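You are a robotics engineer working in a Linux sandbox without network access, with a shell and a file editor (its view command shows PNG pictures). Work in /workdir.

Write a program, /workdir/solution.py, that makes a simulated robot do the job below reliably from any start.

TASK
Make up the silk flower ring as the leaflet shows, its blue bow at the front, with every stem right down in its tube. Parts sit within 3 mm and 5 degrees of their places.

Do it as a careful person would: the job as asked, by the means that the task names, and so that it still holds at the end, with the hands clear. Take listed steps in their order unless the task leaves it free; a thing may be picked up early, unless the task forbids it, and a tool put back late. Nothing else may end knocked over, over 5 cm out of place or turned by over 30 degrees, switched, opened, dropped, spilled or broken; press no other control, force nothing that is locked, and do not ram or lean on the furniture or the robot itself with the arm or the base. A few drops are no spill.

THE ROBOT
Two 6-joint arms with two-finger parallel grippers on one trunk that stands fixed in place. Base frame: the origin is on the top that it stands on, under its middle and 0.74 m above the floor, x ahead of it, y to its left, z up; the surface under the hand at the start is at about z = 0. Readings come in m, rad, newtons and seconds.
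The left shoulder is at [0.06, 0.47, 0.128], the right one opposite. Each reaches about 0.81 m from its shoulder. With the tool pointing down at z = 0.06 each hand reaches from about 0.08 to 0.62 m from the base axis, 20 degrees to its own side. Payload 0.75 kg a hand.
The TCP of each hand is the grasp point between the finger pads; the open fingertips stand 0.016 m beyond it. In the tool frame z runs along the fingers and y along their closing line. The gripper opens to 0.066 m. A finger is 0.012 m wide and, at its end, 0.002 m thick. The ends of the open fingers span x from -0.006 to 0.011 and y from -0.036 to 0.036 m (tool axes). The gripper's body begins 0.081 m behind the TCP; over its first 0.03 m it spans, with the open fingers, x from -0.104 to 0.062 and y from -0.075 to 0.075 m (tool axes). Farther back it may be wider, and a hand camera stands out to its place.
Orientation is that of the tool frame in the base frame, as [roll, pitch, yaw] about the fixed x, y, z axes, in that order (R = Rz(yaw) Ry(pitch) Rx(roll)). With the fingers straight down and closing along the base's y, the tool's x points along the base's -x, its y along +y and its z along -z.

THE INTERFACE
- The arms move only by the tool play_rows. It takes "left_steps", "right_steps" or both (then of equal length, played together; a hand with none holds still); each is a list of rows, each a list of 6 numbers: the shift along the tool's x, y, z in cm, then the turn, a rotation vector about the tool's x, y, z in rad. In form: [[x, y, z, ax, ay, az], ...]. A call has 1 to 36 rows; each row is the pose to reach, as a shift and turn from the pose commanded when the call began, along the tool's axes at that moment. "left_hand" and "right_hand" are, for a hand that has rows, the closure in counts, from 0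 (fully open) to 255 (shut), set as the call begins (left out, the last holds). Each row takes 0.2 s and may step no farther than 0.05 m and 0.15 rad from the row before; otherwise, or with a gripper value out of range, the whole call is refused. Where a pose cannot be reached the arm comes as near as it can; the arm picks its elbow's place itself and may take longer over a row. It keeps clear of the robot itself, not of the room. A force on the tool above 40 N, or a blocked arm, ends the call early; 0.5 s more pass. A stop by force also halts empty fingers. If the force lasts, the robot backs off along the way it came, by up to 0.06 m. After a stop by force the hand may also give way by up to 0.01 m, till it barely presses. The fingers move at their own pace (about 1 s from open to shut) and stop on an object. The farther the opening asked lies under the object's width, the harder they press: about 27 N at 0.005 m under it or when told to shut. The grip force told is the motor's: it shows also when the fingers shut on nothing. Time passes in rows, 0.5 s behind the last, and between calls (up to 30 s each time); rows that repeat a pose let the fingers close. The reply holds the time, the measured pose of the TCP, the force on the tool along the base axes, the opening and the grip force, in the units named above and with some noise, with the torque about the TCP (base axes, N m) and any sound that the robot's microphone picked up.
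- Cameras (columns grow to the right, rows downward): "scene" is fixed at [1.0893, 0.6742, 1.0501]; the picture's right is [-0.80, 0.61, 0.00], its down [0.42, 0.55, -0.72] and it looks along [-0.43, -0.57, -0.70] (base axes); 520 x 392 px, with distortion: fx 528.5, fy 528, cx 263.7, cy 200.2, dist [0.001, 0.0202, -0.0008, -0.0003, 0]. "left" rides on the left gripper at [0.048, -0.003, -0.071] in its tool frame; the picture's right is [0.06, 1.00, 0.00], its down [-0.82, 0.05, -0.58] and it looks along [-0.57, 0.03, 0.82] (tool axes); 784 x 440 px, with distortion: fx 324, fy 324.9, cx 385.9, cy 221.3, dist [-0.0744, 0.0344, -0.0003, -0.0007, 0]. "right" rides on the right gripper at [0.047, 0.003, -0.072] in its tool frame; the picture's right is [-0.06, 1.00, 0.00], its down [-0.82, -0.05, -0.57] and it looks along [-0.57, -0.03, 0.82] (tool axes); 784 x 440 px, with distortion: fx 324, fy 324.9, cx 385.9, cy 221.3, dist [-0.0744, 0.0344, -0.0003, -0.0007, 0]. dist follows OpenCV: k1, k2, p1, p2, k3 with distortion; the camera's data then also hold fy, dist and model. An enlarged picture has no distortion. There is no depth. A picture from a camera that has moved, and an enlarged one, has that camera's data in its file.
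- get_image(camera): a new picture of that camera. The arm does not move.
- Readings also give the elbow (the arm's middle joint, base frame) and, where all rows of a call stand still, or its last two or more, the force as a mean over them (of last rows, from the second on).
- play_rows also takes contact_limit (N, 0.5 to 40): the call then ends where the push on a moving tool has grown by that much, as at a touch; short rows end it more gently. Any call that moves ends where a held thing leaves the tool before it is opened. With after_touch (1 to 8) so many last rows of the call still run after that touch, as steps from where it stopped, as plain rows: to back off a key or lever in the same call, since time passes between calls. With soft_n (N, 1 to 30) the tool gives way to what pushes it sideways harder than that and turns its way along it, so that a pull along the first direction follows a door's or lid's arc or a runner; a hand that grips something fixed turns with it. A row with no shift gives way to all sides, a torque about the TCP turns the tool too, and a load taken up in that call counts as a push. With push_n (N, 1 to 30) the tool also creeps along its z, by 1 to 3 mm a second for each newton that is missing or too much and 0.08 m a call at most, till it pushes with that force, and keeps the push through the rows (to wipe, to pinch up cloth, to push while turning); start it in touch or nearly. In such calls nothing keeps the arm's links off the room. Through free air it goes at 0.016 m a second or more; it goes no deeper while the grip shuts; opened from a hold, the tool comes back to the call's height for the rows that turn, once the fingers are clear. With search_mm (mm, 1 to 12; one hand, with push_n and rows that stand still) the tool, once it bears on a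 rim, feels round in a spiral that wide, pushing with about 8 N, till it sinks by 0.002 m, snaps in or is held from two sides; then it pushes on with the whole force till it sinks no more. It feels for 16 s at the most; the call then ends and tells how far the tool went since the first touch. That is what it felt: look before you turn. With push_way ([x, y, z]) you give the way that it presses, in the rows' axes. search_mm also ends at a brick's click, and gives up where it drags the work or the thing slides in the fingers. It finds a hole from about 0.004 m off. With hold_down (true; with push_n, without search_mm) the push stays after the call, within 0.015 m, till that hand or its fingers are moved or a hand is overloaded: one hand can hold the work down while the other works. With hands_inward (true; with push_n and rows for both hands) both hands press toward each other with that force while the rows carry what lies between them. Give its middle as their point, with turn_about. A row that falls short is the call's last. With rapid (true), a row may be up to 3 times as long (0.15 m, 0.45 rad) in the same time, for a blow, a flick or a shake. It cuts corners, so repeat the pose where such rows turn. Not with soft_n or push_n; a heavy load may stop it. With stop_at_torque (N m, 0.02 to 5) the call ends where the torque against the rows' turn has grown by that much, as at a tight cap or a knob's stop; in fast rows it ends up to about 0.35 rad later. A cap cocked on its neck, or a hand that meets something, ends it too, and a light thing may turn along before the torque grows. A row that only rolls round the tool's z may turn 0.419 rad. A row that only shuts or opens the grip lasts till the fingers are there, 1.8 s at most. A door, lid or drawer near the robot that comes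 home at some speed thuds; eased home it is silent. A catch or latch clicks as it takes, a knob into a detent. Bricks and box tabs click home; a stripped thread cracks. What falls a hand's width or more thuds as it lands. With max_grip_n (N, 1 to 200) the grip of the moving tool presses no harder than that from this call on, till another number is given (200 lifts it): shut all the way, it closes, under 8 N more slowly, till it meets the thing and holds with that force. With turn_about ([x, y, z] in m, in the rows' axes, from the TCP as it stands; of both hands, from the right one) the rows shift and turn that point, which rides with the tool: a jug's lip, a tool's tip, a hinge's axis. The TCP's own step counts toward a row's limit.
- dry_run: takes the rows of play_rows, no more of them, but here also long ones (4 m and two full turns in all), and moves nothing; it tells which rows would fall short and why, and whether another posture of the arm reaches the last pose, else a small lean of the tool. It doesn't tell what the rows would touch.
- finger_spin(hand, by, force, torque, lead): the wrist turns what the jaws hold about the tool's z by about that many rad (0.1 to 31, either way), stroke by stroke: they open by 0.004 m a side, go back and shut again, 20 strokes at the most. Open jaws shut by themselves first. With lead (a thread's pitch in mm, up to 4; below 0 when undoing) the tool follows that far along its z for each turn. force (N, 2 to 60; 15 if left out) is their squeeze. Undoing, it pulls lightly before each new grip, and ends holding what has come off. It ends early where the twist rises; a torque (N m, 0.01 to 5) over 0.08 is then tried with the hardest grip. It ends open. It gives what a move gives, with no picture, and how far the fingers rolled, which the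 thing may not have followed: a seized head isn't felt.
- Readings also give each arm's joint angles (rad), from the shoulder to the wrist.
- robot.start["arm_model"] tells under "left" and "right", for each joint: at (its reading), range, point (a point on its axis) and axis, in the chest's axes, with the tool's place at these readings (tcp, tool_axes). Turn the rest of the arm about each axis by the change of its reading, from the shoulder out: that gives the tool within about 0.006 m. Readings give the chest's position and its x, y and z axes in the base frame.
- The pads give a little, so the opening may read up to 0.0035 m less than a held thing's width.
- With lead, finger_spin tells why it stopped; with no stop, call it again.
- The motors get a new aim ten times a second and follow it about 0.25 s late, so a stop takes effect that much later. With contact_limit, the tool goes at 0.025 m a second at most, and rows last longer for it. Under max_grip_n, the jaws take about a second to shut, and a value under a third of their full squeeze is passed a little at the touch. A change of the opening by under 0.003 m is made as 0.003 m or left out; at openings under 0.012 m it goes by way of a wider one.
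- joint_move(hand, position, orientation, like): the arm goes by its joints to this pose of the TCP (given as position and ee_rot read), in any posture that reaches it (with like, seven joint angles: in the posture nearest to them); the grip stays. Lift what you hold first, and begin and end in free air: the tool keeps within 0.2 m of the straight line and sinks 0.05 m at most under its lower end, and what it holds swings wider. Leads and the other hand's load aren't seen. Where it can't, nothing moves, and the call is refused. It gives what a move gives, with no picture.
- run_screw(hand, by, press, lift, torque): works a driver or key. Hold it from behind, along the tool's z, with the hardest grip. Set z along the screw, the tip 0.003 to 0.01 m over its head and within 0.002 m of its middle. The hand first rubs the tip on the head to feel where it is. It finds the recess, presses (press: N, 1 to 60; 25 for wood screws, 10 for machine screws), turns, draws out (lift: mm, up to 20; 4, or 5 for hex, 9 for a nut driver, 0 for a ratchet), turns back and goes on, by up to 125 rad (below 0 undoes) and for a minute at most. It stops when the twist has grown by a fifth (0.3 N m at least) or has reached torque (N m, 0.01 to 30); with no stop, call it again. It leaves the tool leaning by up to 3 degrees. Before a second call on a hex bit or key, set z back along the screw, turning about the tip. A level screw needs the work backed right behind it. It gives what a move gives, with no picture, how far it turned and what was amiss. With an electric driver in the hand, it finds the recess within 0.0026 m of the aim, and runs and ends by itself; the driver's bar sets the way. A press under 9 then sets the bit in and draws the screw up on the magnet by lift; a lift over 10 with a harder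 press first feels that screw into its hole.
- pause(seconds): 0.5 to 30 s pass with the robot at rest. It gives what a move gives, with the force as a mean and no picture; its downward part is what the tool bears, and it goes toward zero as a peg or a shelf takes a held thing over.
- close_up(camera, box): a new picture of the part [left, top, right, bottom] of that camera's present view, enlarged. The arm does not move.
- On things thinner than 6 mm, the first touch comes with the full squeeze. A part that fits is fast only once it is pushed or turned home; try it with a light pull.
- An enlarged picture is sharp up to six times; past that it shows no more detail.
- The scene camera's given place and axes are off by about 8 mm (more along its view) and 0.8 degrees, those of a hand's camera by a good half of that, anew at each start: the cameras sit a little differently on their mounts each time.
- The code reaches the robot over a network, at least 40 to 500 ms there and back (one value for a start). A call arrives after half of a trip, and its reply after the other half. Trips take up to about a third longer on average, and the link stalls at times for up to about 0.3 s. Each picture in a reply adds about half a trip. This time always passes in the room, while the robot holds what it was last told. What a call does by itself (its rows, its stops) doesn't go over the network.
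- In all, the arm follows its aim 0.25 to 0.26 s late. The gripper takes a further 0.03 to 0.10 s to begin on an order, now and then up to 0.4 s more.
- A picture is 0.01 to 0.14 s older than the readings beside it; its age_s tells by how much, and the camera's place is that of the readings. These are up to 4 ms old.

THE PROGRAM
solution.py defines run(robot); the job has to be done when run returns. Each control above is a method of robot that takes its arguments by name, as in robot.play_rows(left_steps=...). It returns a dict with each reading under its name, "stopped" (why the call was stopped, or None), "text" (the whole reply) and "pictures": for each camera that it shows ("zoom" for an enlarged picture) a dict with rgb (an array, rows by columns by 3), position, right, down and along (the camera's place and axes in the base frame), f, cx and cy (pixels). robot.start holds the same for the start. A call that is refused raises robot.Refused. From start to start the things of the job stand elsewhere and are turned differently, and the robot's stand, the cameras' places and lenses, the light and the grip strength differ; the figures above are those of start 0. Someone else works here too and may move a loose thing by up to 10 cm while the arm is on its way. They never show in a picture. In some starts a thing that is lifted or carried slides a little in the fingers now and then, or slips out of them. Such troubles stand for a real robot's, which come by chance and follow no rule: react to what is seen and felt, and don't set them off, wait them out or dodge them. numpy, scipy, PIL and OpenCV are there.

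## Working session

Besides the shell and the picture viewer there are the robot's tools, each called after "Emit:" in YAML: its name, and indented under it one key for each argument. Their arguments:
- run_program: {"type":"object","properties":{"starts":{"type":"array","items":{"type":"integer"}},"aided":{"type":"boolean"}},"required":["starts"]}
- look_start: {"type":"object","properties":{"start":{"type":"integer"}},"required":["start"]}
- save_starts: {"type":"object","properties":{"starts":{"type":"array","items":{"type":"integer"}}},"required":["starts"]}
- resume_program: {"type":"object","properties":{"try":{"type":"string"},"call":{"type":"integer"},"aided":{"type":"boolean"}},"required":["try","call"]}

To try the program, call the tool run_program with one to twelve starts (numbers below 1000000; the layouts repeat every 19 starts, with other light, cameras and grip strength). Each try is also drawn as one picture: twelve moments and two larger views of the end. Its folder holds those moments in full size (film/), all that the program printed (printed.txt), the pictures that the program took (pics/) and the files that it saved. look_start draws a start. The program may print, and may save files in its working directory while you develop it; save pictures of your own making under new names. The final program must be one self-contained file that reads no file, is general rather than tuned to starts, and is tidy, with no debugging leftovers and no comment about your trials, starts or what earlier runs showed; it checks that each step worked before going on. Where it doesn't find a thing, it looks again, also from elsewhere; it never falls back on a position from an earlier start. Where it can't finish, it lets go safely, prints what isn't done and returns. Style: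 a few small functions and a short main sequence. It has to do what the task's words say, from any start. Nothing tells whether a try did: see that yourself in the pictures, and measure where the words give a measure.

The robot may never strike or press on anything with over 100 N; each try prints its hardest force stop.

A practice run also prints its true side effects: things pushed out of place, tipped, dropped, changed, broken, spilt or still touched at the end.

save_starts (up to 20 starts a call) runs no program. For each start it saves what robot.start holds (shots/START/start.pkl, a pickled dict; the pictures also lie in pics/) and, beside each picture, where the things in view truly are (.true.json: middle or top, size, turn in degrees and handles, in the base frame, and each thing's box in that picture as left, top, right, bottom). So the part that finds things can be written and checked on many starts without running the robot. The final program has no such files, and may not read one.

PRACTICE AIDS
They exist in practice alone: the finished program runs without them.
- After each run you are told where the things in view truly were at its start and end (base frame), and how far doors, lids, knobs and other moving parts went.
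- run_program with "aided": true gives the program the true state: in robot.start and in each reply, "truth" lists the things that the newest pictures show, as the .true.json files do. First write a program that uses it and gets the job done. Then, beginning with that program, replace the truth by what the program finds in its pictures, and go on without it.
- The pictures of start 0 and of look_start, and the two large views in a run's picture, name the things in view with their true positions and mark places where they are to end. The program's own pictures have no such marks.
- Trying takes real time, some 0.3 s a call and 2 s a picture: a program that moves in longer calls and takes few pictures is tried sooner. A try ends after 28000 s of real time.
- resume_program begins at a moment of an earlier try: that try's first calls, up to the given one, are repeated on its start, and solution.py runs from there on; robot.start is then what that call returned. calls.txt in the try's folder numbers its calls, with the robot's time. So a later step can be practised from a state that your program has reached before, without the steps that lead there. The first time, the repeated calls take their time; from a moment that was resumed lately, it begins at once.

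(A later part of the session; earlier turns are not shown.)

```bash
cd /workdir && cat src/c_arm.py src/d_ring.py
```

```text
# ---------------------------------------------------------------- arms

UPPER_ARM = np.array([0.05955, 0, 0.3])
FOREARM, HAND, LINK_RADIUS, JAWS, STRAIGHTEST = 0.3, 0.19974, 0.048, 0.066, 0.42


class Arm:
    """One arm: its calibrated kinematics, and moves that allow for the joints' friction."""

    def __init__(self, robot, side):
        self.robot, self.side = robot, side
        self.sign = 1 if side == 'left' else -1
        self.shoulder = np.array([0.06, 0.47 * self.sign, 0.128])
        self.errors, self.fix, self.flange = np.zeros(8), np.eye(4), np.eye(4)
        self.lag = np.array([[-2, -4.8, -4.8, -4, -4, -3], [2, -0.7, -0.4, 4, 3, 3]]) * 1e-3
        self.read(robot.start)
        self.command = self.reading
        self.lens = View(robot.start['pictures'][side])
        self.mount = self.given = inverse(self.reading) @ self.lens.pose

    def chain(self, q):
        """The tool's frame, a point on each joint's axis, and the axes."""
        R, axes = np.eye(3), []
        for j, axis in enumerate((Z, Y, Y, Z, Y, Z)):
            R = R @ turn(axis * q[j])
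            axes.append(R @ axis)
            if j == 1:
                elbow = self.shoulder + R @ UPPER_ARM
            if j == 2:
                wrist = elbow + R[:, 2] * FOREARM
        return frame(R, wrist + R[:, 2] * HAND), np.repeat([self.shoulder, elbow, wrist], 2, 0), np.array(axes)

    def links(self, q):
        """Points along the middle of the upper arm and the forearm."""
        _, _, elbow, _, wrist, _ = self.chain(q)[1]
        knee = self.shoulder + turn(Z * q[0]) @ turn(Y * q[1]) @ (UPPER_ARM * Z)
        return apply(self.fix, np.concatenate(np.linspace([self.shoulder, knee, elbow], [knee, elbow, wrist], 20)))

    def load(self, q):
        """Gravity's torque on shoulder and elbow, N m."""
        T, at, axes = self.chain(q)
        parts = np.array([at[0] * .35 + at[2] * .65, at[2] * .4 + at[4] * .6, at[4] + T[:3, 2] * 0.085])
        out = np.cross(axes[1], UP)
        return np.array([((parts - at[0]) @ out).sum(), ((parts[1:] - at[2]) @ out).sum()]) * 7.5

    def bend(self, q):
        return self.errors[:6] + np.r_[0, self.errors[6:] * self.load(q), 0, 0, 0]

    def tool(self, q=None):
        """Where the tool truly is at these motor angles."""
        q = self.q if q is None else q
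        return self.fix @ self.chain(q + self.bend(q))[0] @ self.flange

    def posture(self, T):
        """Joint angles for a tool frame, and how far the wrist is from the shoulder."""
        T = inverse(self.fix) @ T
        w = T[:3, 3] - T[:3, 2] * HAND - self.shoulder
        a, offset, far = np.linalg.norm(UPPER_ARM), np.arctan2(*UPPER_ARM[::2]), np.linalg.norm(w)
        b = np.arccos(np.clip((far ** 2 - a ** 2 - FOREARM ** 2) / (2 * a * FOREARM), -1, 0.98))
        q = [np.arctan2(w[1], w[0]), np.arctan2(np.hypot(*w[:2]), w[2]) - offset
             - np.arctan2(FOREARM * np.sin(b), a + FOREARM * np.cos(b)), b + offset]
        M = (turn(Z * q[0]) @ turn(Y * (q[1] + q[2]))).T @ T[:3, :3]
        wrist = np.arctan2([M[1, 2], np.hypot(*M[2, :2]), M[2, 1]], [M[0, 2], M[2, 2], -M[2, 0]])
        return np.r_[q, wrist], far

    def solve(self, T, q, point=np.zeros(3), axis=Z):
        """Motor angles near q for a tool frame: exact in `point`, nearly so in `axis`, lax in the spin about it."""
        T, q, point = inverse(self.fix) @ T @ inverse(self.flange), q.copy(), apply(self.flange, point)
        goal, along = apply(T, point), T[:3, :3] @ axis
        weigh = np.eye(3) / 0.008 - np.outer(along, along) * (1 / 0.008 - 1 / 0.06)
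        for _ in range(12):
            now, at, axes = self.chain(q + self.bend(q))
            p = apply(now, point)
            J = np.r_[np.cross(axes, p - at).T / 2e-4, weigh @ axes.T]
            r = np.r_[(goal - p) / 2e-4, weigh @ rotvec(T[:3, :3] @ now[:3, :3].T)]
            H, g = J.T @ J + np.eye(6) * 4, J.T @ r
            if q[2] + np.linalg.solve(H, g)[2] < STRAIGHTEST:
                H[2, 2] += 1e10
                g[2] += 1e10 * (STRAIGHTEST - q[2])
            step = np.linalg.solve(H, g)
            q += step / max(1, np.abs(step).max() / 0.3)
            if np.abs(step).max() < 3e-4:
                break
        return q

    def read(self, reply):
        get = lambda name: np.array(reply[f'{self.side}_{name}'])
        self.angles, self.width = get('joint angles'), float(get('gripper_width'))
        self.q = self.angles[[0, 1, 3, 4, 5, 6]] * [-self.sign, 1, 1, -self.sign, 1, -self.sign]
        self.force = get('ft_force')  # dev
        self.refine(frame(Rotation.from_euler('xyz', get('ee_rot')).as_matrix(), get('position')))

    def refine(self, reading):
        """Bring the joint angles in line with a pose reading, which is finer than theirs."""
        T, at, axes = self.chain(self.q)
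        J = np.r_[np.cross(axes, T[:3, 3] - at).T * 4, axes.T / 3, np.eye(6) / 4]
        r = np.r_[(reading - T)[:3, 3] * 4, rotvec(reading[:3, :3] @ T[:3, :3].T) / 3, np.zeros(6)]
        self.q, self.reading = self.q + np.linalg.lstsq(J, r, rcond=None)[0], reading

    def play(self, poses, opening=None, **options):
        """Command these poses, one a row."""
        rows, last = [], np.zeros(6)
        for T in poses:
            row = difference(self.command, T) * [100, 100, 100, 1, 1, 1]
            n = int(max(np.linalg.norm((row - last)[:3]) / 4.5, np.linalg.norm((row - last)[3:]) / 0.14)) + 1
            rows += [(last + (row - last) * (k + 1) / n).tolist() for k in range(n)]
            last = row
        if len(rows) > 36:
            self.play(poses[:len(poses) // 2], opening, **options)
            return self.play(poses[len(poses) // 2:], **options)
        if opening is not None:
            options[self.side + '_hand'] = int(np.clip(round(255 * (1 - opening / JAWS)), 0, 255))
        reply = self.robot.play_rows(**{self.side + '_steps': rows}, **options)
        self.read(reply)
        self.command = poses[-1]
        if reply['stopped']:
            self.anchor()
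            raise Trouble(reply['stopped'])

    def anchor(self):
        """Make the commanded pose a known one, a little above where the hand is."""
        self.command = T = shifted(self.reading, UP * 0.02 + unit(self.shoulder - self.reading[:3, 3]) * 0.008)
        self.read(self.robot.joint_move(hand=self.side, position=T[:3, 3].tolist(), like=self.angles.tolist(),
                                        orientation=Rotation.from_matrix(T[:3, :3]).as_euler('xyz').tolist()))

    def follow(self, path, learn=True, **options):
        """Lead the motors along joint angles, each command ahead of its joint by what friction holds back."""
        scale = lambda q: np.r_[1, np.maximum(self.load(q), 2), 1, 1, 1]
        at, way, aims = self.q, np.zeros(6), []
        for q in path:
            moves = np.abs(q - at) > 6e-4
            way, at = np.where(moves, np.sign(q - at), way), np.where(moves, q, at)
            aims.append(q + scale(q) * (self.lag.mean(0) + way * (self.lag[1] - self.lag[0]) / 2))
        self.play([self.chain(q)[0] for q in aims + aims[-1:] * 2], **options)
        short = path[-1] - self.q
        if learn and np.abs(short).max() < 0.05:
            for j in np.flatnonzero(way):
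                self.lag[int(way[j] > 0), j] += 0.35 * np.clip(short[j], -0.008, 0.008) / scale(self.q)[j]

    def route(self, frames, point, axis, step):
        """Joint angles that take a point straight through these tool frames, the wrist's joints turning evenly."""
        path = [self.q]
        for B in frames:
            first, last = path[-1], self.solve(B, self.posture(B)[0], point, axis)
            a, b = apply(self.tool(first), point), apply(B, point)
            n = int(max(np.linalg.norm(b - a), np.abs(last - first).max() * 0.33) / step) + 1
            parts = np.arange(1, n + 1) / n
            for part in np.r_[parts[:-1], 1 - 0.4 / n, 1 - 0.1 / n, 1] if B is frames[-1] else parts:
                q = first + (last - first) * part
                T = self.tool(q)
                path.append(self.solve(shifted(T, a + (b - a) * part - apply(T, point)), q, point, axis))
        return path[1:]

    def go(self, frames, point=np.zeros(3), axis=Z, step=0.04, within=None, **options):
        """Move through tool frames; with `within`, correct till the point is that near its place across the axis."""
        self.follow(self.route(frames, point, axis, step), **options)
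        for _ in range(3 if within else 0):
            off = (apply(self.tool(), point) - apply(frames[-1], point)) @ frames[-1][:3, :3]
            if np.linalg.norm(off - axis * (off @ axis) * 0.75) < within:
                break
            self.follow(self.route(frames[-1:], point, axis, step), **options)

    def grip(self, opening, rows=4, **options):
        self.play([self.command] * rows, opening, **options)

    def aimed(self, eye, target):
        """The tool frame that has the hand's camera at eye, looking at target."""
        T = leaning(UP, target - eye, angle(unit(target - eye), -UP) - 35)
        return shifted(T, eye - apply(T, self.mount[:3, 3]))

    def look(self, points=None):
        """A picture from the hand's camera, enlarged round these points if any are given."""
        self.lens.pose = self.tool() @ self.mount
        view = picture(self.robot, self.side, self.lens, points)
        self.refine(view.pose @ inverse(self.given))
        view.pose = self.tool() @ self.mount
        keep('look', id=view.id, pose=view.pose, side=self.side, q=self.q)  # dev
        return view

# ---------------------------------------------------------------- the ring base, and calibration on it

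TUBE_RADIUS, TUBE_LEAN = 0.0072, np.radians(22)
DECK, SEAT_RADII, SEAT_TOP = 0.020, (0.0278, 0.0325), 0.0264
INNER, OUTER = heading(np.arange(8) * np.pi / 4), heading((np.arange(8) + 0.5) * np.pi / 4)
MOUTHS = np.r_[INNER * 0.0728 + UP * 0.050, OUTER * 0.1130 + UP * 0.0508]
AXES = np.r_[np.tile(UP, (8, 1)), OUTER * np.sin(TUBE_LEAN) + UP * np.cos(TUBE_LEAN)]
BRASS = np.r_[MOUTHS - AXES * 0.005, MOUTHS - AXES * 0.015, MOUTHS - AXES * 0.025, INNER * 0.03 + UP * 0.024]
PLAIN = np.r_[OUTER * 0.046, INNER * 0.046, INNER * 0.112, OUTER * 0.073] + UP * DECK
LEAFLET, LEAFLET_LEAN = np.array([0, 0.417, 0.301]) / 2, np.radians(29.3)


def ring_outline(ring, eye):
    """The borders of the brass tubes and of the cup's seat."""
    eye, parts = apply(inverse(ring), eye), []
    for mouth, axis in zip(MOUTHS, AXES):
        parts.append(cylinder_sides(eye, mouth, -axis, TUBE_RADIUS, np.linspace(0.003, 0.025, 6)))
        parts.append(cylinder_rim(eye, mouth - axis * 3e-4, axis, TUBE_RADIUS - 3e-4, 5))
    for radius, side in zip(SEAT_RADII, (-1, 1)):
        m = heading(np.arange(24) * np.pi / 12)
        faces = dot(m * side, eye - m * radius) > 0
        parts.append((m * radius + UP * np.where(faces, DECK, SEAT_TOP), np.cross(UP, m),
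                      m * side + UP * np.where(faces, -1, 1)))
    points, tangents, outward = joined(parts)
    return apply(ring, points), tangents @ ring[:3, :3].T, outward @ ring[:3, :3].T


def register(view, ring, coarse=False):
    """Correct a view's camera frame by the ring; gives how many edge points agree."""
    slack = spread(0.01, 3) if coarse else spread(0.002, 0.5)
    if coarse:
        nudges = [[0, 0, d, 0, 0, a] for d in (-0.012, 0, 0.012) for a in np.radians(np.arange(-8, 9, 2))]
        brass = apply(ring, BRASS)
        view.settle(brass, view.slide('gold', brass, apply(ring, PLAIN), nudges, 56), slack)
    for reaches in ((7, 5), (3, 2)):
        agree = view.snap('gold', ring_outline(ring, view.eye), reaches, slack)
    return int(agree.sum())


def deck_white(view, ring):
    """What a view's camera makes of the ring's white deck."""
    deck = [heading(np.arange(48) * np.pi / 24) * r + UP * DECK for r in (0.04, 0.048, 0.056, 0.09, 0.118)]
    colours = sample(view.rgb, view.project(apply(ring, deck))).reshape(-1, 3)
    return np.median(colours[colours.sum(1) >= np.percentile(colours.sum(1), 60)], 0) * view.white / WHITE


def finger_outline(opening):
    """The borders of both fingertips as the hand's camera sees them, in the tool frame."""
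    back, mid = np.linspace(0.002, 0.02, 8)[:, None], np.linspace(0.002, 0.008, 5)[:, None]
    parts = []
    for side in (1, -1):
        for corner, s, way, out in (([-0.0015, 0, 0.016], back, [-0.317, 0.076, -1], [0, -1, 0]),
                                    ([-0.0015, 0, 0.016], mid, [1, 0, 0], [0, -1, 0]),
                                    ([0.0085, 0.0015, 0.016], back, [0.207, 0.409, -1], [1, 0, 0.5])):
            line = (np.array(corner) + Y * opening / 2 + s * way, way + 0 * s, out + 0 * s)
            parts.append([part * [1, side, 1] for part in line])
    return joined(parts)


def measure_mount(arm, view):
    """The camera's frame in the tool frame, from where it shows the open fingertips; None if unclear."""
    pose, view.pose = view.pose, arm.mount
    outline, slack = finger_outline(arm.width), spread(0.006, 0.1)
    points, margin = outline[0], unit(outline[2]) * 0.0015
    nudges = [[0, 0, d, 0, 0, 0] for d in np.arange(-0.02, 0.021, 0.002)]
    view.settle(points - margin, view.slide('black', points - margin, points + margin, nudges, 50), slack)
    agree = view.snap('black', outline, (6, 4, 3, 2), slack)
    mount, view.pose = view.pose, pose
    return mount if agree.mean() > 0.7 else None


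def find_ring(view, near=None):
    """The ring's frame, but for which eighth is its front, from the brass in a view."""
    soft = cv2.GaussianBlur(view.mask('gold'), (0, 0), max(view.scale(np.array([0.47, 0, 0])) * 0.003, 0.8))
    best = (0, None)
    x, y = (np.arange(0.3, 0.66, 0.004), np.arange(-0.3, 0.3, 0.004)) if near is None else \
        near[:2, 3, None] + np.arange(-0.02, 0.021, 0.002)
    places = np.stack(np.meshgrid(x, y, [0]), -1).reshape(-1, 1, 3)
    for yaw in np.radians(np.arange(-22.5, 22.5, 2.5)):
        on, off = (sample(soft, view.project(places + p @ turn(UP * yaw).T)).mean(1) for p in (BRASS, PLAIN))
        k = np.argmax(on - off)
        best = max(best, ((on - off)[k], frame(turn(UP * yaw), places[k, 0])), key=lambda b: b[0])
    return best[1] if best[0] > 0.12 else None


def face_bow(views, ring):
    """The ring's frame turned by eighths till its x points at the bow; None if no view shows it."""
    bow = np.array([heading(np.linspace(-0.18, 0.18, 15)) * r + UP * 0.012 for r in np.arange(0.124, 0.14, 0.002)])
    rings = [ring @ frame(turn(UP * k * np.pi / 4)) for k in range(8)]
    blue = [max(sample(v.mask('blue'), v.project(apply(T, bow))).max(0).mean() for v in views) for T in rings]
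    note('bow', np.array(blue))  # dev
    return rings[np.argmax(blue)] if max(blue) > 0.2 else None


def find_leaflet(view):
    """The frame of the leaflet on its easel, x out of its face, by its white margin."""
    s, one = np.linspace(-1, 1, 24), np.ones(24)
    rim = np.c_[np.zeros(96), np.r_[s, s, one, -one], np.r_[one, -one, s, s]]
    places = np.stack(np.meshgrid(np.arange(0.2, 0.36, 0.005), np.arange(-0.2, 0.2, 0.005), [0]), -1).reshape(-1, 1, 3)
    tries = []
    for yaw in np.radians(np.arange(-8, 9, 1.0)):
        pose = frame(turn(UP * yaw) @ turn(Y * -LEAFLET_LEAN)) @ frame(p=Z * LEAFLET)
        on, off = (sample(view.mask('white'), view.project(places + apply(pose, rim * (LEAFLET + margin))))
                   for margin in (-0.004, 0.006))
        score = (on * (1 - off)).mean(1)
        tries.append((score.max(), shifted(pose, places[score.argmax(), 0])))
    note('leaflet', max(t[0] for t in tries))  # dev
    return max(tries, key=lambda t: t[0])[1]


def fit_arm(arm, mount, ring, sightings):
    """Fit the joints' offsets and sag, the arm's foot and its hand to views registered on the ring."""
    slack = np.r_[0.05, 0.02, 0.02, 0.05, 0.03, 0.08, 0.001, 0.002,
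                  0.02, 0.02, 0.004, 0.006, 0.006, 1e-4, spread(0.0007, 0.25)]
    points, foot = apply(ring, BRASS), frame(p=arm.shoulder)

    def misfit(x):
        arm.errors, arm.fix = x[:8], foot @ nudge(x[8:14]) @ inverse(foot)
        arm.flange, arm.mount = frame(p=x[14:17]), frame(turn(x[17:])) @ mount
        out = [x / slack]
        for q, view in sightings:
            pixels = view.project(points)
            out.append((view.project(points, arm.tool(q) @ arm.mount) - pixels)[view.shows(pixels)].ravel() / 0.7)
        return np.concatenate(out)

    x = least_squares(misfit, np.zeros(20), x_scale=slack, max_nfev=12).x
    note('fit', len(sightings), np.sqrt((misfit(x)[20:] ** 2).mean())) if len(sightings) > 5 else 0  # dev
    misfit(x)
```

```bash
cd /workdir && cat src/e_parts.py src/f_plan.py
```

```text
# ---------------------------------------------------------------- the parts, and how they are seen

# Lengths run up from the part's foot. The mark is the coloured patch by which a part is found,
# the shank is what goes into its place, and span is the stretch of the shank that can be seen.
Kind = namedtuple('Kind', 'name length radius hold colour mark mark_radius shank shank_colour span')
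STEM = (0.003, 'green', (0.004, 0.052))
DAISY = Kind('daisy', 0.082, 0.0220, 0.076, 'gold', 0.079, 0.0058, *STEM)
ROSE = Kind('rose', 0.090, 0.0190, 0.078, 'pink', 0.079, 0.0166, *STEM)
ANEMONE = Kind('anemone', 0.085, 0.0210, 0.076, 'purple', 0.0753, 0.0184, *STEM)
BERRY = Kind('berry sprig', 0.092, 0.0175, 0.077, 'red', 0.076, 0.0170, *STEM)
EUCALYPTUS = Kind('eucalyptus sprig', 0.089, 0.0200, 0.077, 'teal', 0.077, 0.0176, *STEM)
CUP = Kind('candle cup', 0.029, 0.0262, 0.024, 'gold', 0.0145, 0.0285, 0.0262, 'gold', (0.003, 0.026))
CANDLE = Kind('candle', 0.0905, 0.0212, 0.080, 'gold', 0.100, 0.0050, 0.0212, 'cream', (0.004, 0.070))
PICKS = (DAISY, ROSE, ANEMONE, BERRY, EUCALYPTUS)
KINDS = (*PICKS, CUP, CANDLE)
BOARD, SOCKET = 0.0095, 0.021

# The leaflet, in the ring's frame: the tubes count from the bow, anticlockwise from above.
Place = namedtuple('Place', 'index kind seat depth')
PATTERN = [DAISY, ROSE, ANEMONE, ROSE] * 2 + [BERRY, EUCALYPTUS] * 4
PLACES = [Place(i, kind, standing(MOUTHS[i] - AXES[i] * 0.03, AXES[i]), 0.03) for i, kind in enumerate(PATTERN)]
PLACES += [Place(16, CUP, frame(p=UP * DECK), 0.0064), Place(17, CANDLE, frame(p=UP * 0.023), 0.026)]
STEPS = [[16], [0, 7, 5, 6, 1, 3, 2, 4], [8, 15, 14, 9, 10, 13, 11, 12], [17]]
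ORDER = list(chain(*STEPS))


class Part:
    def __init__(self, kind, pose, place=None):
        self.kind, self.pose, self.place = kind, pose, place

    @property
    def mark(self):
        return apply(self.pose, UP * self.kind.mark)

    @property
    def lies(self):
        return self.pose[2, 2] < 0.8


def spot(view, part, within):
    """How far from its expected place a view shows a part's mark, square to the line of sight; else None."""
    to = part.mark - view.eye
    offs = [p[:3] * (p[:3] @ to) - to for p in view.patches(part.kind.colour)
            if abs(p[3] * np.linalg.norm(to) / part.kind.mark_radius - 1) < 0.25]
    return min((off for off in offs if np.linalg.norm(off) < within), key=np.linalg.norm, default=None)


def showing(views, part):
    """How much of a part's mark the better views show where it is thought to be, from 0 to 1."""
    shares = []
    for view in views:
        facing = standing(part.mark, unit(view.eye - part.mark), view.pose[:3, 0])
        pixels = view.project(apply(facing, np.r_[INNER * 0.7, OUTER * 0.35] * part.kind.mark_radius))
        shares += [sample(view.mask(part.kind.colour), pixels[None]).mean()] * int(view.shows(pixels).all())
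    return np.percentile(shares or [0], 75)


def seated(views, part, expected):
    """Whether a part is seen in its place. It has to show as a patch if it is unexpected or coloured like the brass."""
    if expected and part.kind.colour != 'gold':
        return showing(views, part) > 0.3
    return showing(views, part) > 0.45 and any(spot(view, part, 0.008) is not None for view in views)


def marks(views, kind, ring, low, high, smallest):
    """Points between two heights where views agree on a patch of this kind's colour and size, the surest first."""
    seen = np.reshape([np.r_[view.eye, p] for view in views for p in view.patches(kind.colour)], (-1, 7))
    far = (seen[:, 2:3] - (low + high) / 2) / np.maximum(-seen[:, 5:6], 1e-3)
    guess = np.c_[seen[:, :2] + seen[:, 3:5] * far, seen[:, 6:] * far / kind.mark_radius]
    seen = seen[((guess > [0.05, -0.7, smallest * 0.7]) & (guess < [0.9, 0.7, 1.5])).all(1)]
    if kind.colour == 'gold':
        brass = apply(ring, np.r_[BRASS, [UP * DECK]])
        seen = seen[np.linalg.norm(np.cross(seen[:, None, 3:6], brass - seen[:, None, :3]), axis=2).min(1) > 0.01]
    eyes, rays, near = seen[:, :3], seen[:, 3:6], seen[:, 6] / kind.mark_radius
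    groups, used, found = [], np.zeros(len(seen), bool), []
    for pair in map(list, combinations(range(len(seen)), 2)):
        point = meeting(eyes[pair], rays[pair], near[pair])
        if abs(rays[pair[0]] @ rays[pair[1]]) < 0.97 and low < point[2] < high:
            size = dot(rays, point - eyes)[:, 0] * near
            agree = (np.linalg.norm(np.cross(rays, point - eyes), axis=1) < 0.004) & (size > smallest) & (size < 1.25)
            groups += [agree] * int(agree[pair].all())
    for agree in sorted(groups, key=lambda g: -g.sum()):
        if (agree & ~used).sum() >= max(2, agree.sum() * 0.7):
            found.append(meeting(eyes[agree], rays[agree], near[agree]))
            used |= agree
    return found


def upright(views, kind, ring):
    """The poses of a kind's parts that stand on a rack or on the table."""
    low = BOARD - 0.005 if kind in PICKS else -0.005
    for mark in marks(views, kind, ring, kind.mark + low, kind.mark + BOARD + 0.005, 0.75):
        pose = frame(p=mark - UP * kind.mark)
        if np.hypot(*(mark - ring[:3, 3])[:2]) > 0.14:
            agree = sorted(gauge(views, kind, pose, (0.005,))[1])
            if agree[-1] >= 8 and (kind in PICKS or agree[-2] >= 18):
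                yield pose


def contrast(view, kind, mark, axes):
    """How much of a shank, from 0 to 1, stands out behind a mark along each of these axes."""
    points = mark + axes[:, None] * (np.linspace(*kind.span, 8)[:, None] - kind.mark)
    side = unit(np.cross(axes, mark - view.eye))[:, None] * (kind.shank + 0.007)
    left, middle, right = (sample(view.mask(kind.shank_colour), view.project(points + side * k)) for k in (-1, 0, 1))
    sideways = np.linalg.norm(np.cross(axes, unit(mark - view.eye)), axis=1)
    return ramp(middle - np.maximum(left, right), 0, 0.2).mean(1) * ramp(sideways, 0, 0.7)


def fallen(views, kind, ring):
    """The poses of those that lie or lean, by the way in which the views show a shank behind a mark."""
    axes = np.concatenate([heading(np.radians(np.arange(0, 360, 4))) * np.cos(e) + UP * np.sin(e)
                           for e in np.radians(np.arange(-28, 90, 4))])
    for mark in marks(views, kind, ring, 0.005, 0.14, 0.5) if kind is not CUP else []:
        scores = np.array([contrast(view, kind, mark, axes) for view in views])
        best = np.argmax(scores.sum(0) * (mark[2] - axes[:, 2] * kind.mark > -0.006))
        pose = standing(mark - axes[best] * kind.mark, axes[best], -UP)
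        pose, agree = gauge(views, kind, pose, (0.0085 + kind.shank / 2, 0.007, 0.005))
        note('   fallen?', kind.name, mark * 1000, axes[best], pose[:3, 2], sorted(agree)[-4:], np.sort(scores[:, best])[-3:])  # dev
        if sorted(scores[:, best])[-2] > 0.6 and sorted(agree)[-3] >= 18 and pinned(views, agree, pose, 0.3):
            yield pose


def complete(parts, finder, views, ring):
    """Add to a list of parts those that it lacks, as far as a finder sees them."""
    for kind in KINDS:
        lacking = lambda: sum(p.kind is kind for p in PLACES) > sum(p.kind is kind for p in parts)
        for part in (Part(kind, pose) for pose in finder(views, kind, ring)) if lacking() else []:
            if lacking() and all(np.linalg.norm(p.mark - part.mark) > 0.025 for p in parts):
                parts.append(part)
    return parts


def shank_points(view, kind, pose, reach):
    """Seek a part's shank near a pose; gives points of its axis, and the normals of the planes they are seen in."""
    foot, axis = pose[:3, 3], pose[:3, 2]
    side, cell = np.cross(axis, foot - view.eye), 2e-4
    half, side = kind.shank / np.sqrt(max(1 - kind.shank ** 2 / (side @ side), 0.5)), unit(side)
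    s, t = np.linspace(*kind.span, 25), np.arange(-reach, reach, cell)
    grid = foot + s[:, None, None] * axis + t[:, None] * side
    at = lambda image, by: sample(image, view.project(grid + side * by))
    blur = max(1.5 / view.scale(foot), 5e-4)
    left, right = (np.linalg.norm(at(view.rgb, by + blur) - at(view.rgb, by - blur), axis=2) for by in (-half, half))
    inside = [at(view.mask(kind.shank_colour), half * k) for k in (-0.6, 0, 0.6)]
    fit = np.mean(inside, 0) * (left * right) ** 0.25 * view.shows(view.project(grid), 2)
    tops, slopes = np.arange(-0.4, 0.4, 0.01) * reach, np.arange(-1, 1, 0.008) * reach / 0.075
    lines = (tops[:, None, None] + slopes[:, None] * (kind.hold - s)).reshape(-1, len(s))
    lines = np.clip(np.round((lines + reach) / cell).astype(int), 5, len(t) - 6)
    near = lines[fit[np.arange(len(s)), lines].sum(1).argmax()][:, None] + np.arange(-4, 5)
    w = np.take_along_axis(fit, near, 1)
    seen = w.max(1) > max(2.0, 0.5 * np.sort(w.max(1))[-6])
    points = foot + s[:, None] * axis + ((w ** 8 * t[near]).sum(1) / (w ** 8 + 1e-9).sum(1))[:, None] * side
    return s[seen, None] * Z, unit(np.cross(axis, points[seen] - view.eye))


def rim_points(view, kind, pose, reach):
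    """Likewise for the cup, by points of its border."""
    foot, axis = pose[:3, 3], pose[:3, 2]
    outline = joined([cylinder_sides(view.eye, foot, axis, kind.radius, np.linspace(*kind.span, 6)),
                      cylinder_rim(view.eye, foot + axis * (kind.length - 3e-4), axis, kind.radius - 3e-4, 16),
                      cylinder_rim(view.eye, foot + axis * 3e-4, -axis, kind.radius - 3e-4, 12)])
    pixels, _, seen = view.edges(kind.shank_colour, outline, min(reach / 2, 0.005) * view.scale(foot))
    return apply(inverse(pose), outline[0])[seen], unit(np.cross(view.rays(pixels), outline[1]))[seen]


def gauge(views, kind, pose, reaches):
    """Correct a part's pose by its shank; also gives how many points of each view agree."""
    grip, slack = frame(p=UP * kind.hold), np.r_[0.003, 0.002, 1e-5, np.radians([4, 6, 1e-3])]
    if kind not in PICKS:
        slack = np.r_[0.003, 0.001, 0.002 if kind is CUP else 1e-5, np.radians([1.2, 2.5, 1e-3])]
    moved, now = lambda x: pose @ grip @ nudge(x) @ inverse(grip), pose
    for reach in reaches:
        seen = [(view.eye, *(rim_points if kind is CUP else shank_points)(view, kind, now, reach)) for view in views]
        offs = lambda T: [dot(apply(T, points) - eye, normals)[:, 0] for eye, points, normals in seen]
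        x = robust_fit(lambda x: np.concatenate(offs(moved(x))) / (reach / 12), lambda x: x / slack, slack)
        now = moved(x)
    return now, [int((abs(off) < 7e-4).sum()) for off in offs(now)]


def pinned(views, agree, pose, sine):
    """Whether two views show a part's shank well, and from sides far enough apart."""
    sides = [across(view.eye - pose[:3, 3], pose[:3, 2]) for view, n in zip(views, agree) if n >= 9]
    return any(np.linalg.norm(np.cross(a, b)) > sine for a, b in combinations(sides, 2))


# ---------------------------------------------------------------- choosing a grasp

PAD = np.array([0.0025, 0, 0.004])
# take is the part's frame where it stands; put is its frame in the place, in the ring's frame.
Grasp = namedtuple('Grasp', 'cost arm part held take put place')


def ways_to_hold(place):
    """The ways to hold a part for a place, each as a cost and the part's frame in the tool frame."""
    kind = place.kind
    ways = [(((lean - 20) / 15) ** 2 + 6 * (lean < 15 and kind in PICKS), lean, kind.hold) for lean in range(10, 81, 5)]
    if place.seat[2, 2] < 0.5:
        ways = [(((lean - 90) / 20) ** 2 + ((height - 0.045) / 0.012) ** 2, lean, height)
                for lean, height in product(range(60, 121, 15), (0.045, 0.03, 0.06, 0.015))]
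    return [(cost, inverse(frame(p=UP * height) @ leaning(UP, X, lean) @ frame(p=-PAD))) for cost, lean, height in ways]


def hand_points(opening):
    """Points on the fingers, the camera, the gripper's body and the wrist, in the tool frame."""
    fingers = [(0.0025 + x * (0.006 + 0.28 * back), y * (opening / 2 + 0.002 + 0.41 * back), 0.016 - back)
               for x, y, back in product((-1, 0, 1), (-1, 1), (0, 0.01, 0.02, 0.04, 0.06, 0.08))]
    return np.array([*fingers, *product((0.04, 0.062), (-0.015, 0.015), (-0.066,)),
                     *product((-0.025, 0.02, 0.062), np.linspace(-0.075, 0.075, 7), (-0.081, -0.11)),
                     *product((-0.104, -0.065), (-0.025, 0, 0.025), (-0.081, -0.135)),
                     *product((-0.045, 0.045), (-0.03, 0.03), (-0.15, -0.2, -0.24))])


def outside(*excesses):
    """The distance from a solid, given how far a point lies beyond each of its square faces."""
    return np.linalg.norm(np.maximum(excesses, 0), axis=0) + np.minimum(np.max(excesses, axis=0), 0)


class Obstacles:
    """The leaflet, and as cylinders that reach far down: the racks, the ring, its tubes and all parts but one."""

    def __init__(self, cell, but):
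        ring, parts = cell.ring, [p for p in cell.parts if p is not but]
        floor = np.clip(but.mark[2] - but.kind.radius, 0, BOARD)
        rows = [(UP * floor, UP, 2), (ring[:3, 3] + UP * DECK, UP, 0.125)]
        rows += [(apply(ring, mouth), ring[:3, :3] @ axis, TUBE_RADIUS) for mouth, axis in zip(MOUTHS, AXES)]
        rows += [(foot + UP * SOCKET, UP, 0.008) for kind, foot in cell.homes if kind in PICKS]
        rows += [(apply(p.pose, UP * p.kind.length), p.pose[:3, 2], p.kind.radius) for p in parts]
        rows += [(p.mark + UP * 0.014, UP, 0.005) for p in parts if p.kind is CANDLE]
        self.tops, self.axes, self.radii = map(np.array, zip(*rows))
        self.to_leaflet = inverse(cell.leaflet)

    def leaflet_gap(self, points):
        x, y, z = apply(self.to_leaflet, points).T
        return outside(x, abs(y) - LEAFLET[1], z - LEAFLET[2]).min()

    def gap(self, hand, links):
        """How far the points of a hand and of its arm's links keep clear."""
        to = hand[:, None] - self.tops
        above = dot(to, self.axes)
        beside = np.linalg.norm(to - above * self.axes, axis=2) - self.radii
        return min(outside(above[..., 0], beside).min(), self.leaflet_gap(hand) - 0.005,
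                   (self.leaflet_gap(links) - LINK_RADIUS) * 0.7)


def easy(q):
    """Whether the wrist is well within its range, and bent enough to turn every way."""
    return abs(q[3]) < 2.4 and 0.25 < q[4] < 2.1 and abs(q[5]) < 2.8


def best_spin(arm, pose, held, opening, obstacles, spins):
    """Turn a part's frame about its axis so that the hand is clear and within reach; gives a cost and that frame."""
    best, points = (np.inf, None), np.concatenate([hand_points(opening) - Z * back for back in (0, 0.03, 0.06)])
    natural, about = (-UP, pose[:3, 2]) if pose[2, 2] < 0.8 else ((pose[:3, 3] - arm.shoulder) * [1, 1, 0], UP)
    for spin in spins:
        way = turn(about * np.radians(spin)) @ natural
        part = standing(pose[:3, 3], pose[:3, 2], way)
        T = part @ inverse(held)
        q, far = zip(*(arm.posture(U) for U in (T, shifted(T, pose[:3, 2] * 0.035), T @ frame(p=-Z * 0.06))))
        cost = (max(far[0] - 0.585, far[1] - 0.589, (0.24 - min(far)) / 8, 0) / 0.005) ** 2 + (spin / 50) ** 2 \
            + (q[0][3] / 0.9) ** 2 + (max(0.5 - np.min(q, 0)[4], 0) / 0.1) ** 2
        if cost < min(best[0], 25) and all(map(easy, q)):
            postures = [*q, *(arm.posture(shifted(T, UP * height))[0] for height in (0.08, 0.12))]
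            gap = obstacles.gap(apply(T, points), np.concatenate([arm.links(q) for q in postures]))
            cost += (max(0.015 - gap, 0) / 0.004) ** 2
            if gap > -0.002 and cost < best[0]:
                best = (cost, part)
    return best


def choose_grasp(cell, sources, place):
    """The easiest way to take one of these parts to a place, shunning what failed twice; else an infinite cost."""
    ring, best = cell.ring, Grasp(np.inf, *[None] * 6)
    spins = [0, 15, -15, 30, -30, 45, -45, 60, -60, 75, -75, 90, -90, 110, -110]
    for arm, part in product(cell.arms, sources):
        kind, obstacles, seat = part.kind, Obstacles(cell, part), ring @ place.seat
        tried = [grasp.held for grasp in cell.grasps if grasp.place is place and grasp.arm is arm]
        for cost, held in ways_to_hold(place):
            cost += 8 * max(sum(angle(held[:3, 2], other[:3, 2]) < 8 for other in tried) - 1, 0)
            if cost < best.cost:
                putting, put = best_spin(arm, seat, held, 2 * kind.radius + 0.008, obstacles, spins[:9])
                if cost + putting < best.cost:
                    taking, take = best_spin(arm, part.pose, held, 2 * kind.radius + 0.02, obstacles, spins)
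                    if cost + putting + taking < best.cost:
                        best = Grasp(cost + putting + taking, arm, part, held, take, inverse(ring) @ put, place)
    return best
```

```bash
cd /workdir && cat src/g_cell.py
```

```text
# ---------------------------------------------------------------- the work place

# Eyes and targets from the ring's middle, for the left hand; the right hand's are mirrored.
RING_VIEWS = np.array([((-0.13, 0.17, 0.28), (0, 0, 0)), ((-0.02, 0.19, 0.22), (0, 0, 0.03)),
                       ((-0.15, 0.11, 0.22), (0, 0, 0.03)), ((-0.14, 0.19, 0.2), (0, 0, 0.11)),
                       ((-0.14, 0.27, 0.28), (0, 0, 0.07))])
RACK_VIEWS = np.array([((0, 0.44, 0.33), (0, 0.16, 0)), ((-0.13, 0.42, 0.33), (0.03, 0.16, 0)),
                       ((-0.17, 0.29, 0.35), (0.08, 0.29, 0)), ((-0.05, 0.46, 0.35), (-0.11, 0.11, 0))])
SURVEY_VIEWS = np.r_[[((-0.14, 0.22, 0.3), (0, 0, 0))], RACK_VIEWS]
ELSEWHERE = np.array([((0, 0, 0), (0, 0, 0)), ((0.05, 0.05, -0.01), (0.06, 0.1, 0)),
                      ((-0.03, -0.03, -0.02), (-0.05, -0.06, 0))])
DOWNWARD_VIEWS = np.array([((x, y, 0.3), (x, y - 0.19, 0)) for y in (-0.02, 0.06, 0.14) for x in (-0.04, 0.08)])
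ROUND_RING = np.r_[INNER * 0.15, MOUTHS * 1.1]
CLEAR = 0.14


def raised(T, height):
    return shifted(T, UP * max(height - T[2, 3], 0))


def rest(arm):
    return arm.aimed(np.array([0.27, arm.sign * 0.40, 0.39]), np.array([0.5, arm.sign * 0.33, 0.05]))


def travel(arm, frames, opening=JAWS):
    """Move an empty hand over the parts; to or from the air above the leaflet, by way of its high rest."""
    above = int(min(arm.tool()[0, 3], frames[0][0, 3]) < 0.27)
    arm.go([raised(arm.tool(), 0.18)] + [rest(arm)] * above + frames, opening=opening)


class Cell:
    """What is known of the ring, the parts and the grasps so far, and the looking that keeps it up to date."""

    def __init__(self, robot):
        self.robot, self.arms = robot, [Arm(robot, 'left'), Arm(robot, 'right')]
        self.scene = View(robot.start['pictures']['scene'])
        self.ring, self.leaflet = frame(p=X * 0.47), None
        self.homes, self.parts, self.grasps = [], [], []

    def other(self, arm):
        return self.arms[arm is self.arms[0]]

    def missing(self, places):
        return [i for i in places if not any(p.place == i and p.kind is PLACES[i].kind for p in self.parts)]

    def free_places(self, kind):
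        """Where a part can wait: a pick in an empty tube, a fallen candle laid down on its own corner of the rack."""
        if kind in PICKS:
            return [place for place in PLACES[:16] if all(p.place != place.index for p in self.parts)]
        middles = [foot + UP * kind.radius for owner, foot in self.homes if owner is kind is CANDLE]
        return [Place(None, kind, inverse(self.ring) @ standing(middle - axis * 0.05, axis, -UP), 0)
                for middle, axis in product(middles, heading(np.arange(12) * np.pi / 6))]

    def park(self):
        for arm in self.arms:
            travel(arm, [rest(arm)])

    def tour(self, arm, stations):
        for eye, target in self.ring[:3, 3] + stations * [1, arm.sign, 1]:
            travel(arm, [arm.aimed(eye, target)])
            yield arm.look()

    def overlook(self, points=None):
        """A picture from the scene camera, enlarged round these points if any are given."""
        view = picture(self.robot, 'scene', self.scene, points)
        view.pose = self.scene.pose
        keep('look', id=view.id, pose=view.pose, side='scene')  # dev
        return view

    def rack_pictures(self):
        return [self.overlook(self.ring[:3, 3] + list(product((-0.14, 0.14), (0.16 * s, 0.42 * s), (0, 0.1))))
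                for s in (1, -1)]

    def sight_ring(self, view):
        """Seek the ring in a view; gives its frame and a close scene picture registered on it, or no frame."""
        ring = find_ring(view)
        if ring is not None:
            view = self.overlook(apply(ring, ROUND_RING))
            ring = find_ring(view, ring)
        return ring if ring is not None and register(view, ring, True) > 100 else None, view

    def locate_ring(self):
        """Find the ring and its bow. From here on the scene camera, as registered on it, defines all places."""
        for view in chain([self.overlook()], *(self.tour(arm, SURVEY_VIEWS) for arm in self.arms)):
            ring, close = self.sight_ring(view)
            if ring is not None:
                register(view, ring, True)
                ring = face_bow([close, view], ring)
            if ring is not None:
                self.ring, self.scene.pose, self.scene.white = ring, close.pose, deck_white(close, ring)
                return
        raise Trouble('the ring base with its bow is not to be seen')

    def track_ring(self):
        """Follow the ring, and what is in it, if it has been shifted; gives a close picture of it."""
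        view, ring, middle = self.overlook(apply(self.ring, ROUND_RING)), self.ring, UP * 0.035
        if register(view, ring) < 100:
            ring, view = self.sight_ring(self.overlook())
        if ring is not None:
            seen = inverse(self.ring) @ self.scene.pose @ inverse(view.pose) @ ring
            eye, at = apply(inverse(self.ring), self.scene.eye), apply(seen, middle)
            shift = at - middle + (at - eye) * (at - middle)[2] / (eye - at)[2]
            yaw = (np.arctan2(seen[1, 0], seen[0, 0]) + np.pi / 8) % (np.pi / 4) - np.pi / 8
            note('   track', shift * 1000, yaw * 1000)  # dev
            if np.linalg.norm(shift) + abs(yaw) * 0.1 > 0.003:
                note('MOVED', shift * 1000, yaw * 1000)  # dev
                moved = self.ring @ frame(turn(UP * yaw), shift) @ inverse(self.ring)
                self.ring = moved @ self.ring
                for part in self.parts:
                    part.pose = part.pose if part.place is None else moved @ part.pose
        view.pose = self.scene.pose
        return view

    def set_up(self):
        for arm in self.arms:
            arm.anchor()
        self.park()
        self.locate_ring()
        self.leaflet = find_leaflet(self.overlook())
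        keep('leaflet', pose=self.leaflet)  # dev
        views = self.rack_pictures() + self.calibrate(self.arms[0]) + self.calibrate(self.arms[1])
        keep('setup', ring=self.ring, ids=[v.id for v in views], poses=[v.pose for v in views])  # dev
        self.parts = complete([], upright, views, self.ring)
        note('parts', len(self.parts))  # dev
        if len(self.parts) < len(PLACES):
            self.survey()
        self.homes = [(p.kind, p.pose[:3, 3]) for p in self.parts if p.place is None and not p.lies]

    def calibrate(self, arm):
        given, mounts, sightings, views = arm.mount, [], [], []
        for view in self.tour(arm, np.r_[RING_VIEWS, RACK_VIEWS]):
            mount = measure_mount(arm, view) if len(mounts) < 4 else None
            if mount is not None:
                mounts.append(difference(given, frame(given[:3, :3], mount[:3, 3])))
            mount = given @ nudge(np.median(mounts or [np.zeros(6)], 0))
            view.pose = arm.tool() @ (arm.mount if sightings else mount)
            if len(views) < 7 and register(view, self.ring, True) > 120:
                sightings.append((arm.q, view))
                arm.lens.white = deck_white(sightings[0][1], self.ring)
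                fit_arm(arm, mount, self.ring, sightings)
            views.append(view)
        note('calibrated', arm.side, len(mounts), len(sightings))  # dev
        if len(sightings) < 3:
            raise Trouble(f'the {arm.side} hand cannot be calibrated on the ring')
        return views

    def searches(self):
        """Sets of views: of the whole work place, of the ground where the last part was taken, then from elsewhere."""
        for shift in ELSEWHERE:
            yield chain(*(self.tour(arm, SURVEY_VIEWS + shift) for arm in self.arms))
            if self.grasps and not shift.any():
                arm, there = self.grasps[-1].arm, (self.grasps[-1].take - self.ring)[:3, 3]
                yield self.tour(arm, DOWNWARD_VIEWS + there * [1, arm.sign, 0])

    def survey(self):
        """See anew what is in place and where the rest is; while a part is missing, go on searching."""
        self.park()
        views = [self.track_ring(), *self.rack_pictures()]
        known = {p.place: p.kind for p in self.parts if p.place is not None}
        places = [Part(known.get(i, kind), self.ring @ seat, i) for i, kind, seat, _ in PLACES]
        for search, more in enumerate(self.searches()):
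            views += more
            keep('survey', ring=self.ring, ids=[v.id for v in views], poses=[v.pose for v in views], known=set(known))  # dev
            note('   shown', np.array([int(showing(views, p) * 100) for p in places]))  # dev
            placed = [p for p in places if seated(views, p, p.place in known) or p.kind is CUP and len(known) > 1]
            self.parts = complete(placed, upright, views, self.ring)
            if search:
                complete(self.parts, fallen, views, self.ring)
            note('parts', len(self.parts))  # dev
            if len(self.parts) >= len(PLACES):
                break

    def sightings(self, arm, part):
        """Views of the ring and a part: the working hand's and the idle hand's, then also the scene camera's."""
        ends = apply(part.pose, np.array(list(product((-0.03, 0.03), (-0.03, 0.03), (-0.01, part.kind.length)))))
        points, views = np.r_[apply(self.ring, np.r_[MOUTHS * [1.1, 1.1, 1], PLAIN]), ends], []
        for look in (lambda _: arm.look(), self.other(arm).look, self.overlook):
            view = look(points)
            before, agree = view.pose, register(view, self.ring)
            note('      reg', agree, (apply(before @ inverse(view.pose), part.pose[:3, 3]) - part.pose[:3, 3]) * 1000, difference(before, view.pose)[3:] * 1000)  # dev
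            if agree < 60:
                view.pose = before
            views.append(view)
            if len(views) > 1:
                yield views


def watch_stations(cell, grasp):
    """Where the idle hand sees a place past the other parts and square to the working hand, the best first."""
    arm, put, others = cell.other(grasp.arm), cell.ring @ grasp.put, [p for p in cell.parts if p is not grasp.part]
    foot, axis, obstacles = put[:3, 3], put[:3, 2], Obstacles(cell, grasp.part)
    shank = foot + np.linspace(0.03, 0.07, 9)[:, None] * axis
    blocks = np.reshape([np.r_[apply(p.pose, UP * s), r] for p in others for s, r in
                         ((p.kind.hold, p.kind.radius + 0.003), (0.055, 0.01), (0.04, 0.01))], (-1, 4))
    nearest = max(foot, grasp.take[:3, 3], key=lambda p: p[1] * arm.sign) * [1, 1, 0]
    target, stations = (foot + cell.ring[:3, 3]) / 2 + UP * 0.08, []
    for a, far, z in product(np.radians(np.arange(43, 146, 8.5)), (0.32, 0.39), (0.21, 0.29, 0.39)):
        eye = nearest + heading(a * arm.sign) * far + UP * z
        T = arm.aimed(eye, target)
        q, reach = arm.posture(T)
        if 0.22 < reach < 0.57 and easy(q) and obstacles.gap(apply(T, hand_points(JAWS)), arm.links(q)) > 0.022:
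            rays, to = unit(shank - eye)[:, None], blocks[:, :3] - eye
            in_front = (shank[4] - eye - to) @ rays[4, 0] > 0
            hidden = (np.linalg.norm(np.cross(rays, to), axis=2) < blocks[:, 3]) & in_front
            square = min(0.85, *(abs(across(eye - p, axis) @ put[:3, 1]) for p in (shank[0], foot + UP * CLEAR)))
            worth = square * (1 - hidden.any(1).mean()) * np.linalg.norm(np.cross(rays[4, 0], axis))
            stations.append((worth - 0.3 * np.linalg.norm(eye - foot), T))
    note('   worth', max([s[0] for s in stations], default=-1.0))  # dev
    return [T for _, T in sorted(stations, key=lambda s: -s[0])]
```

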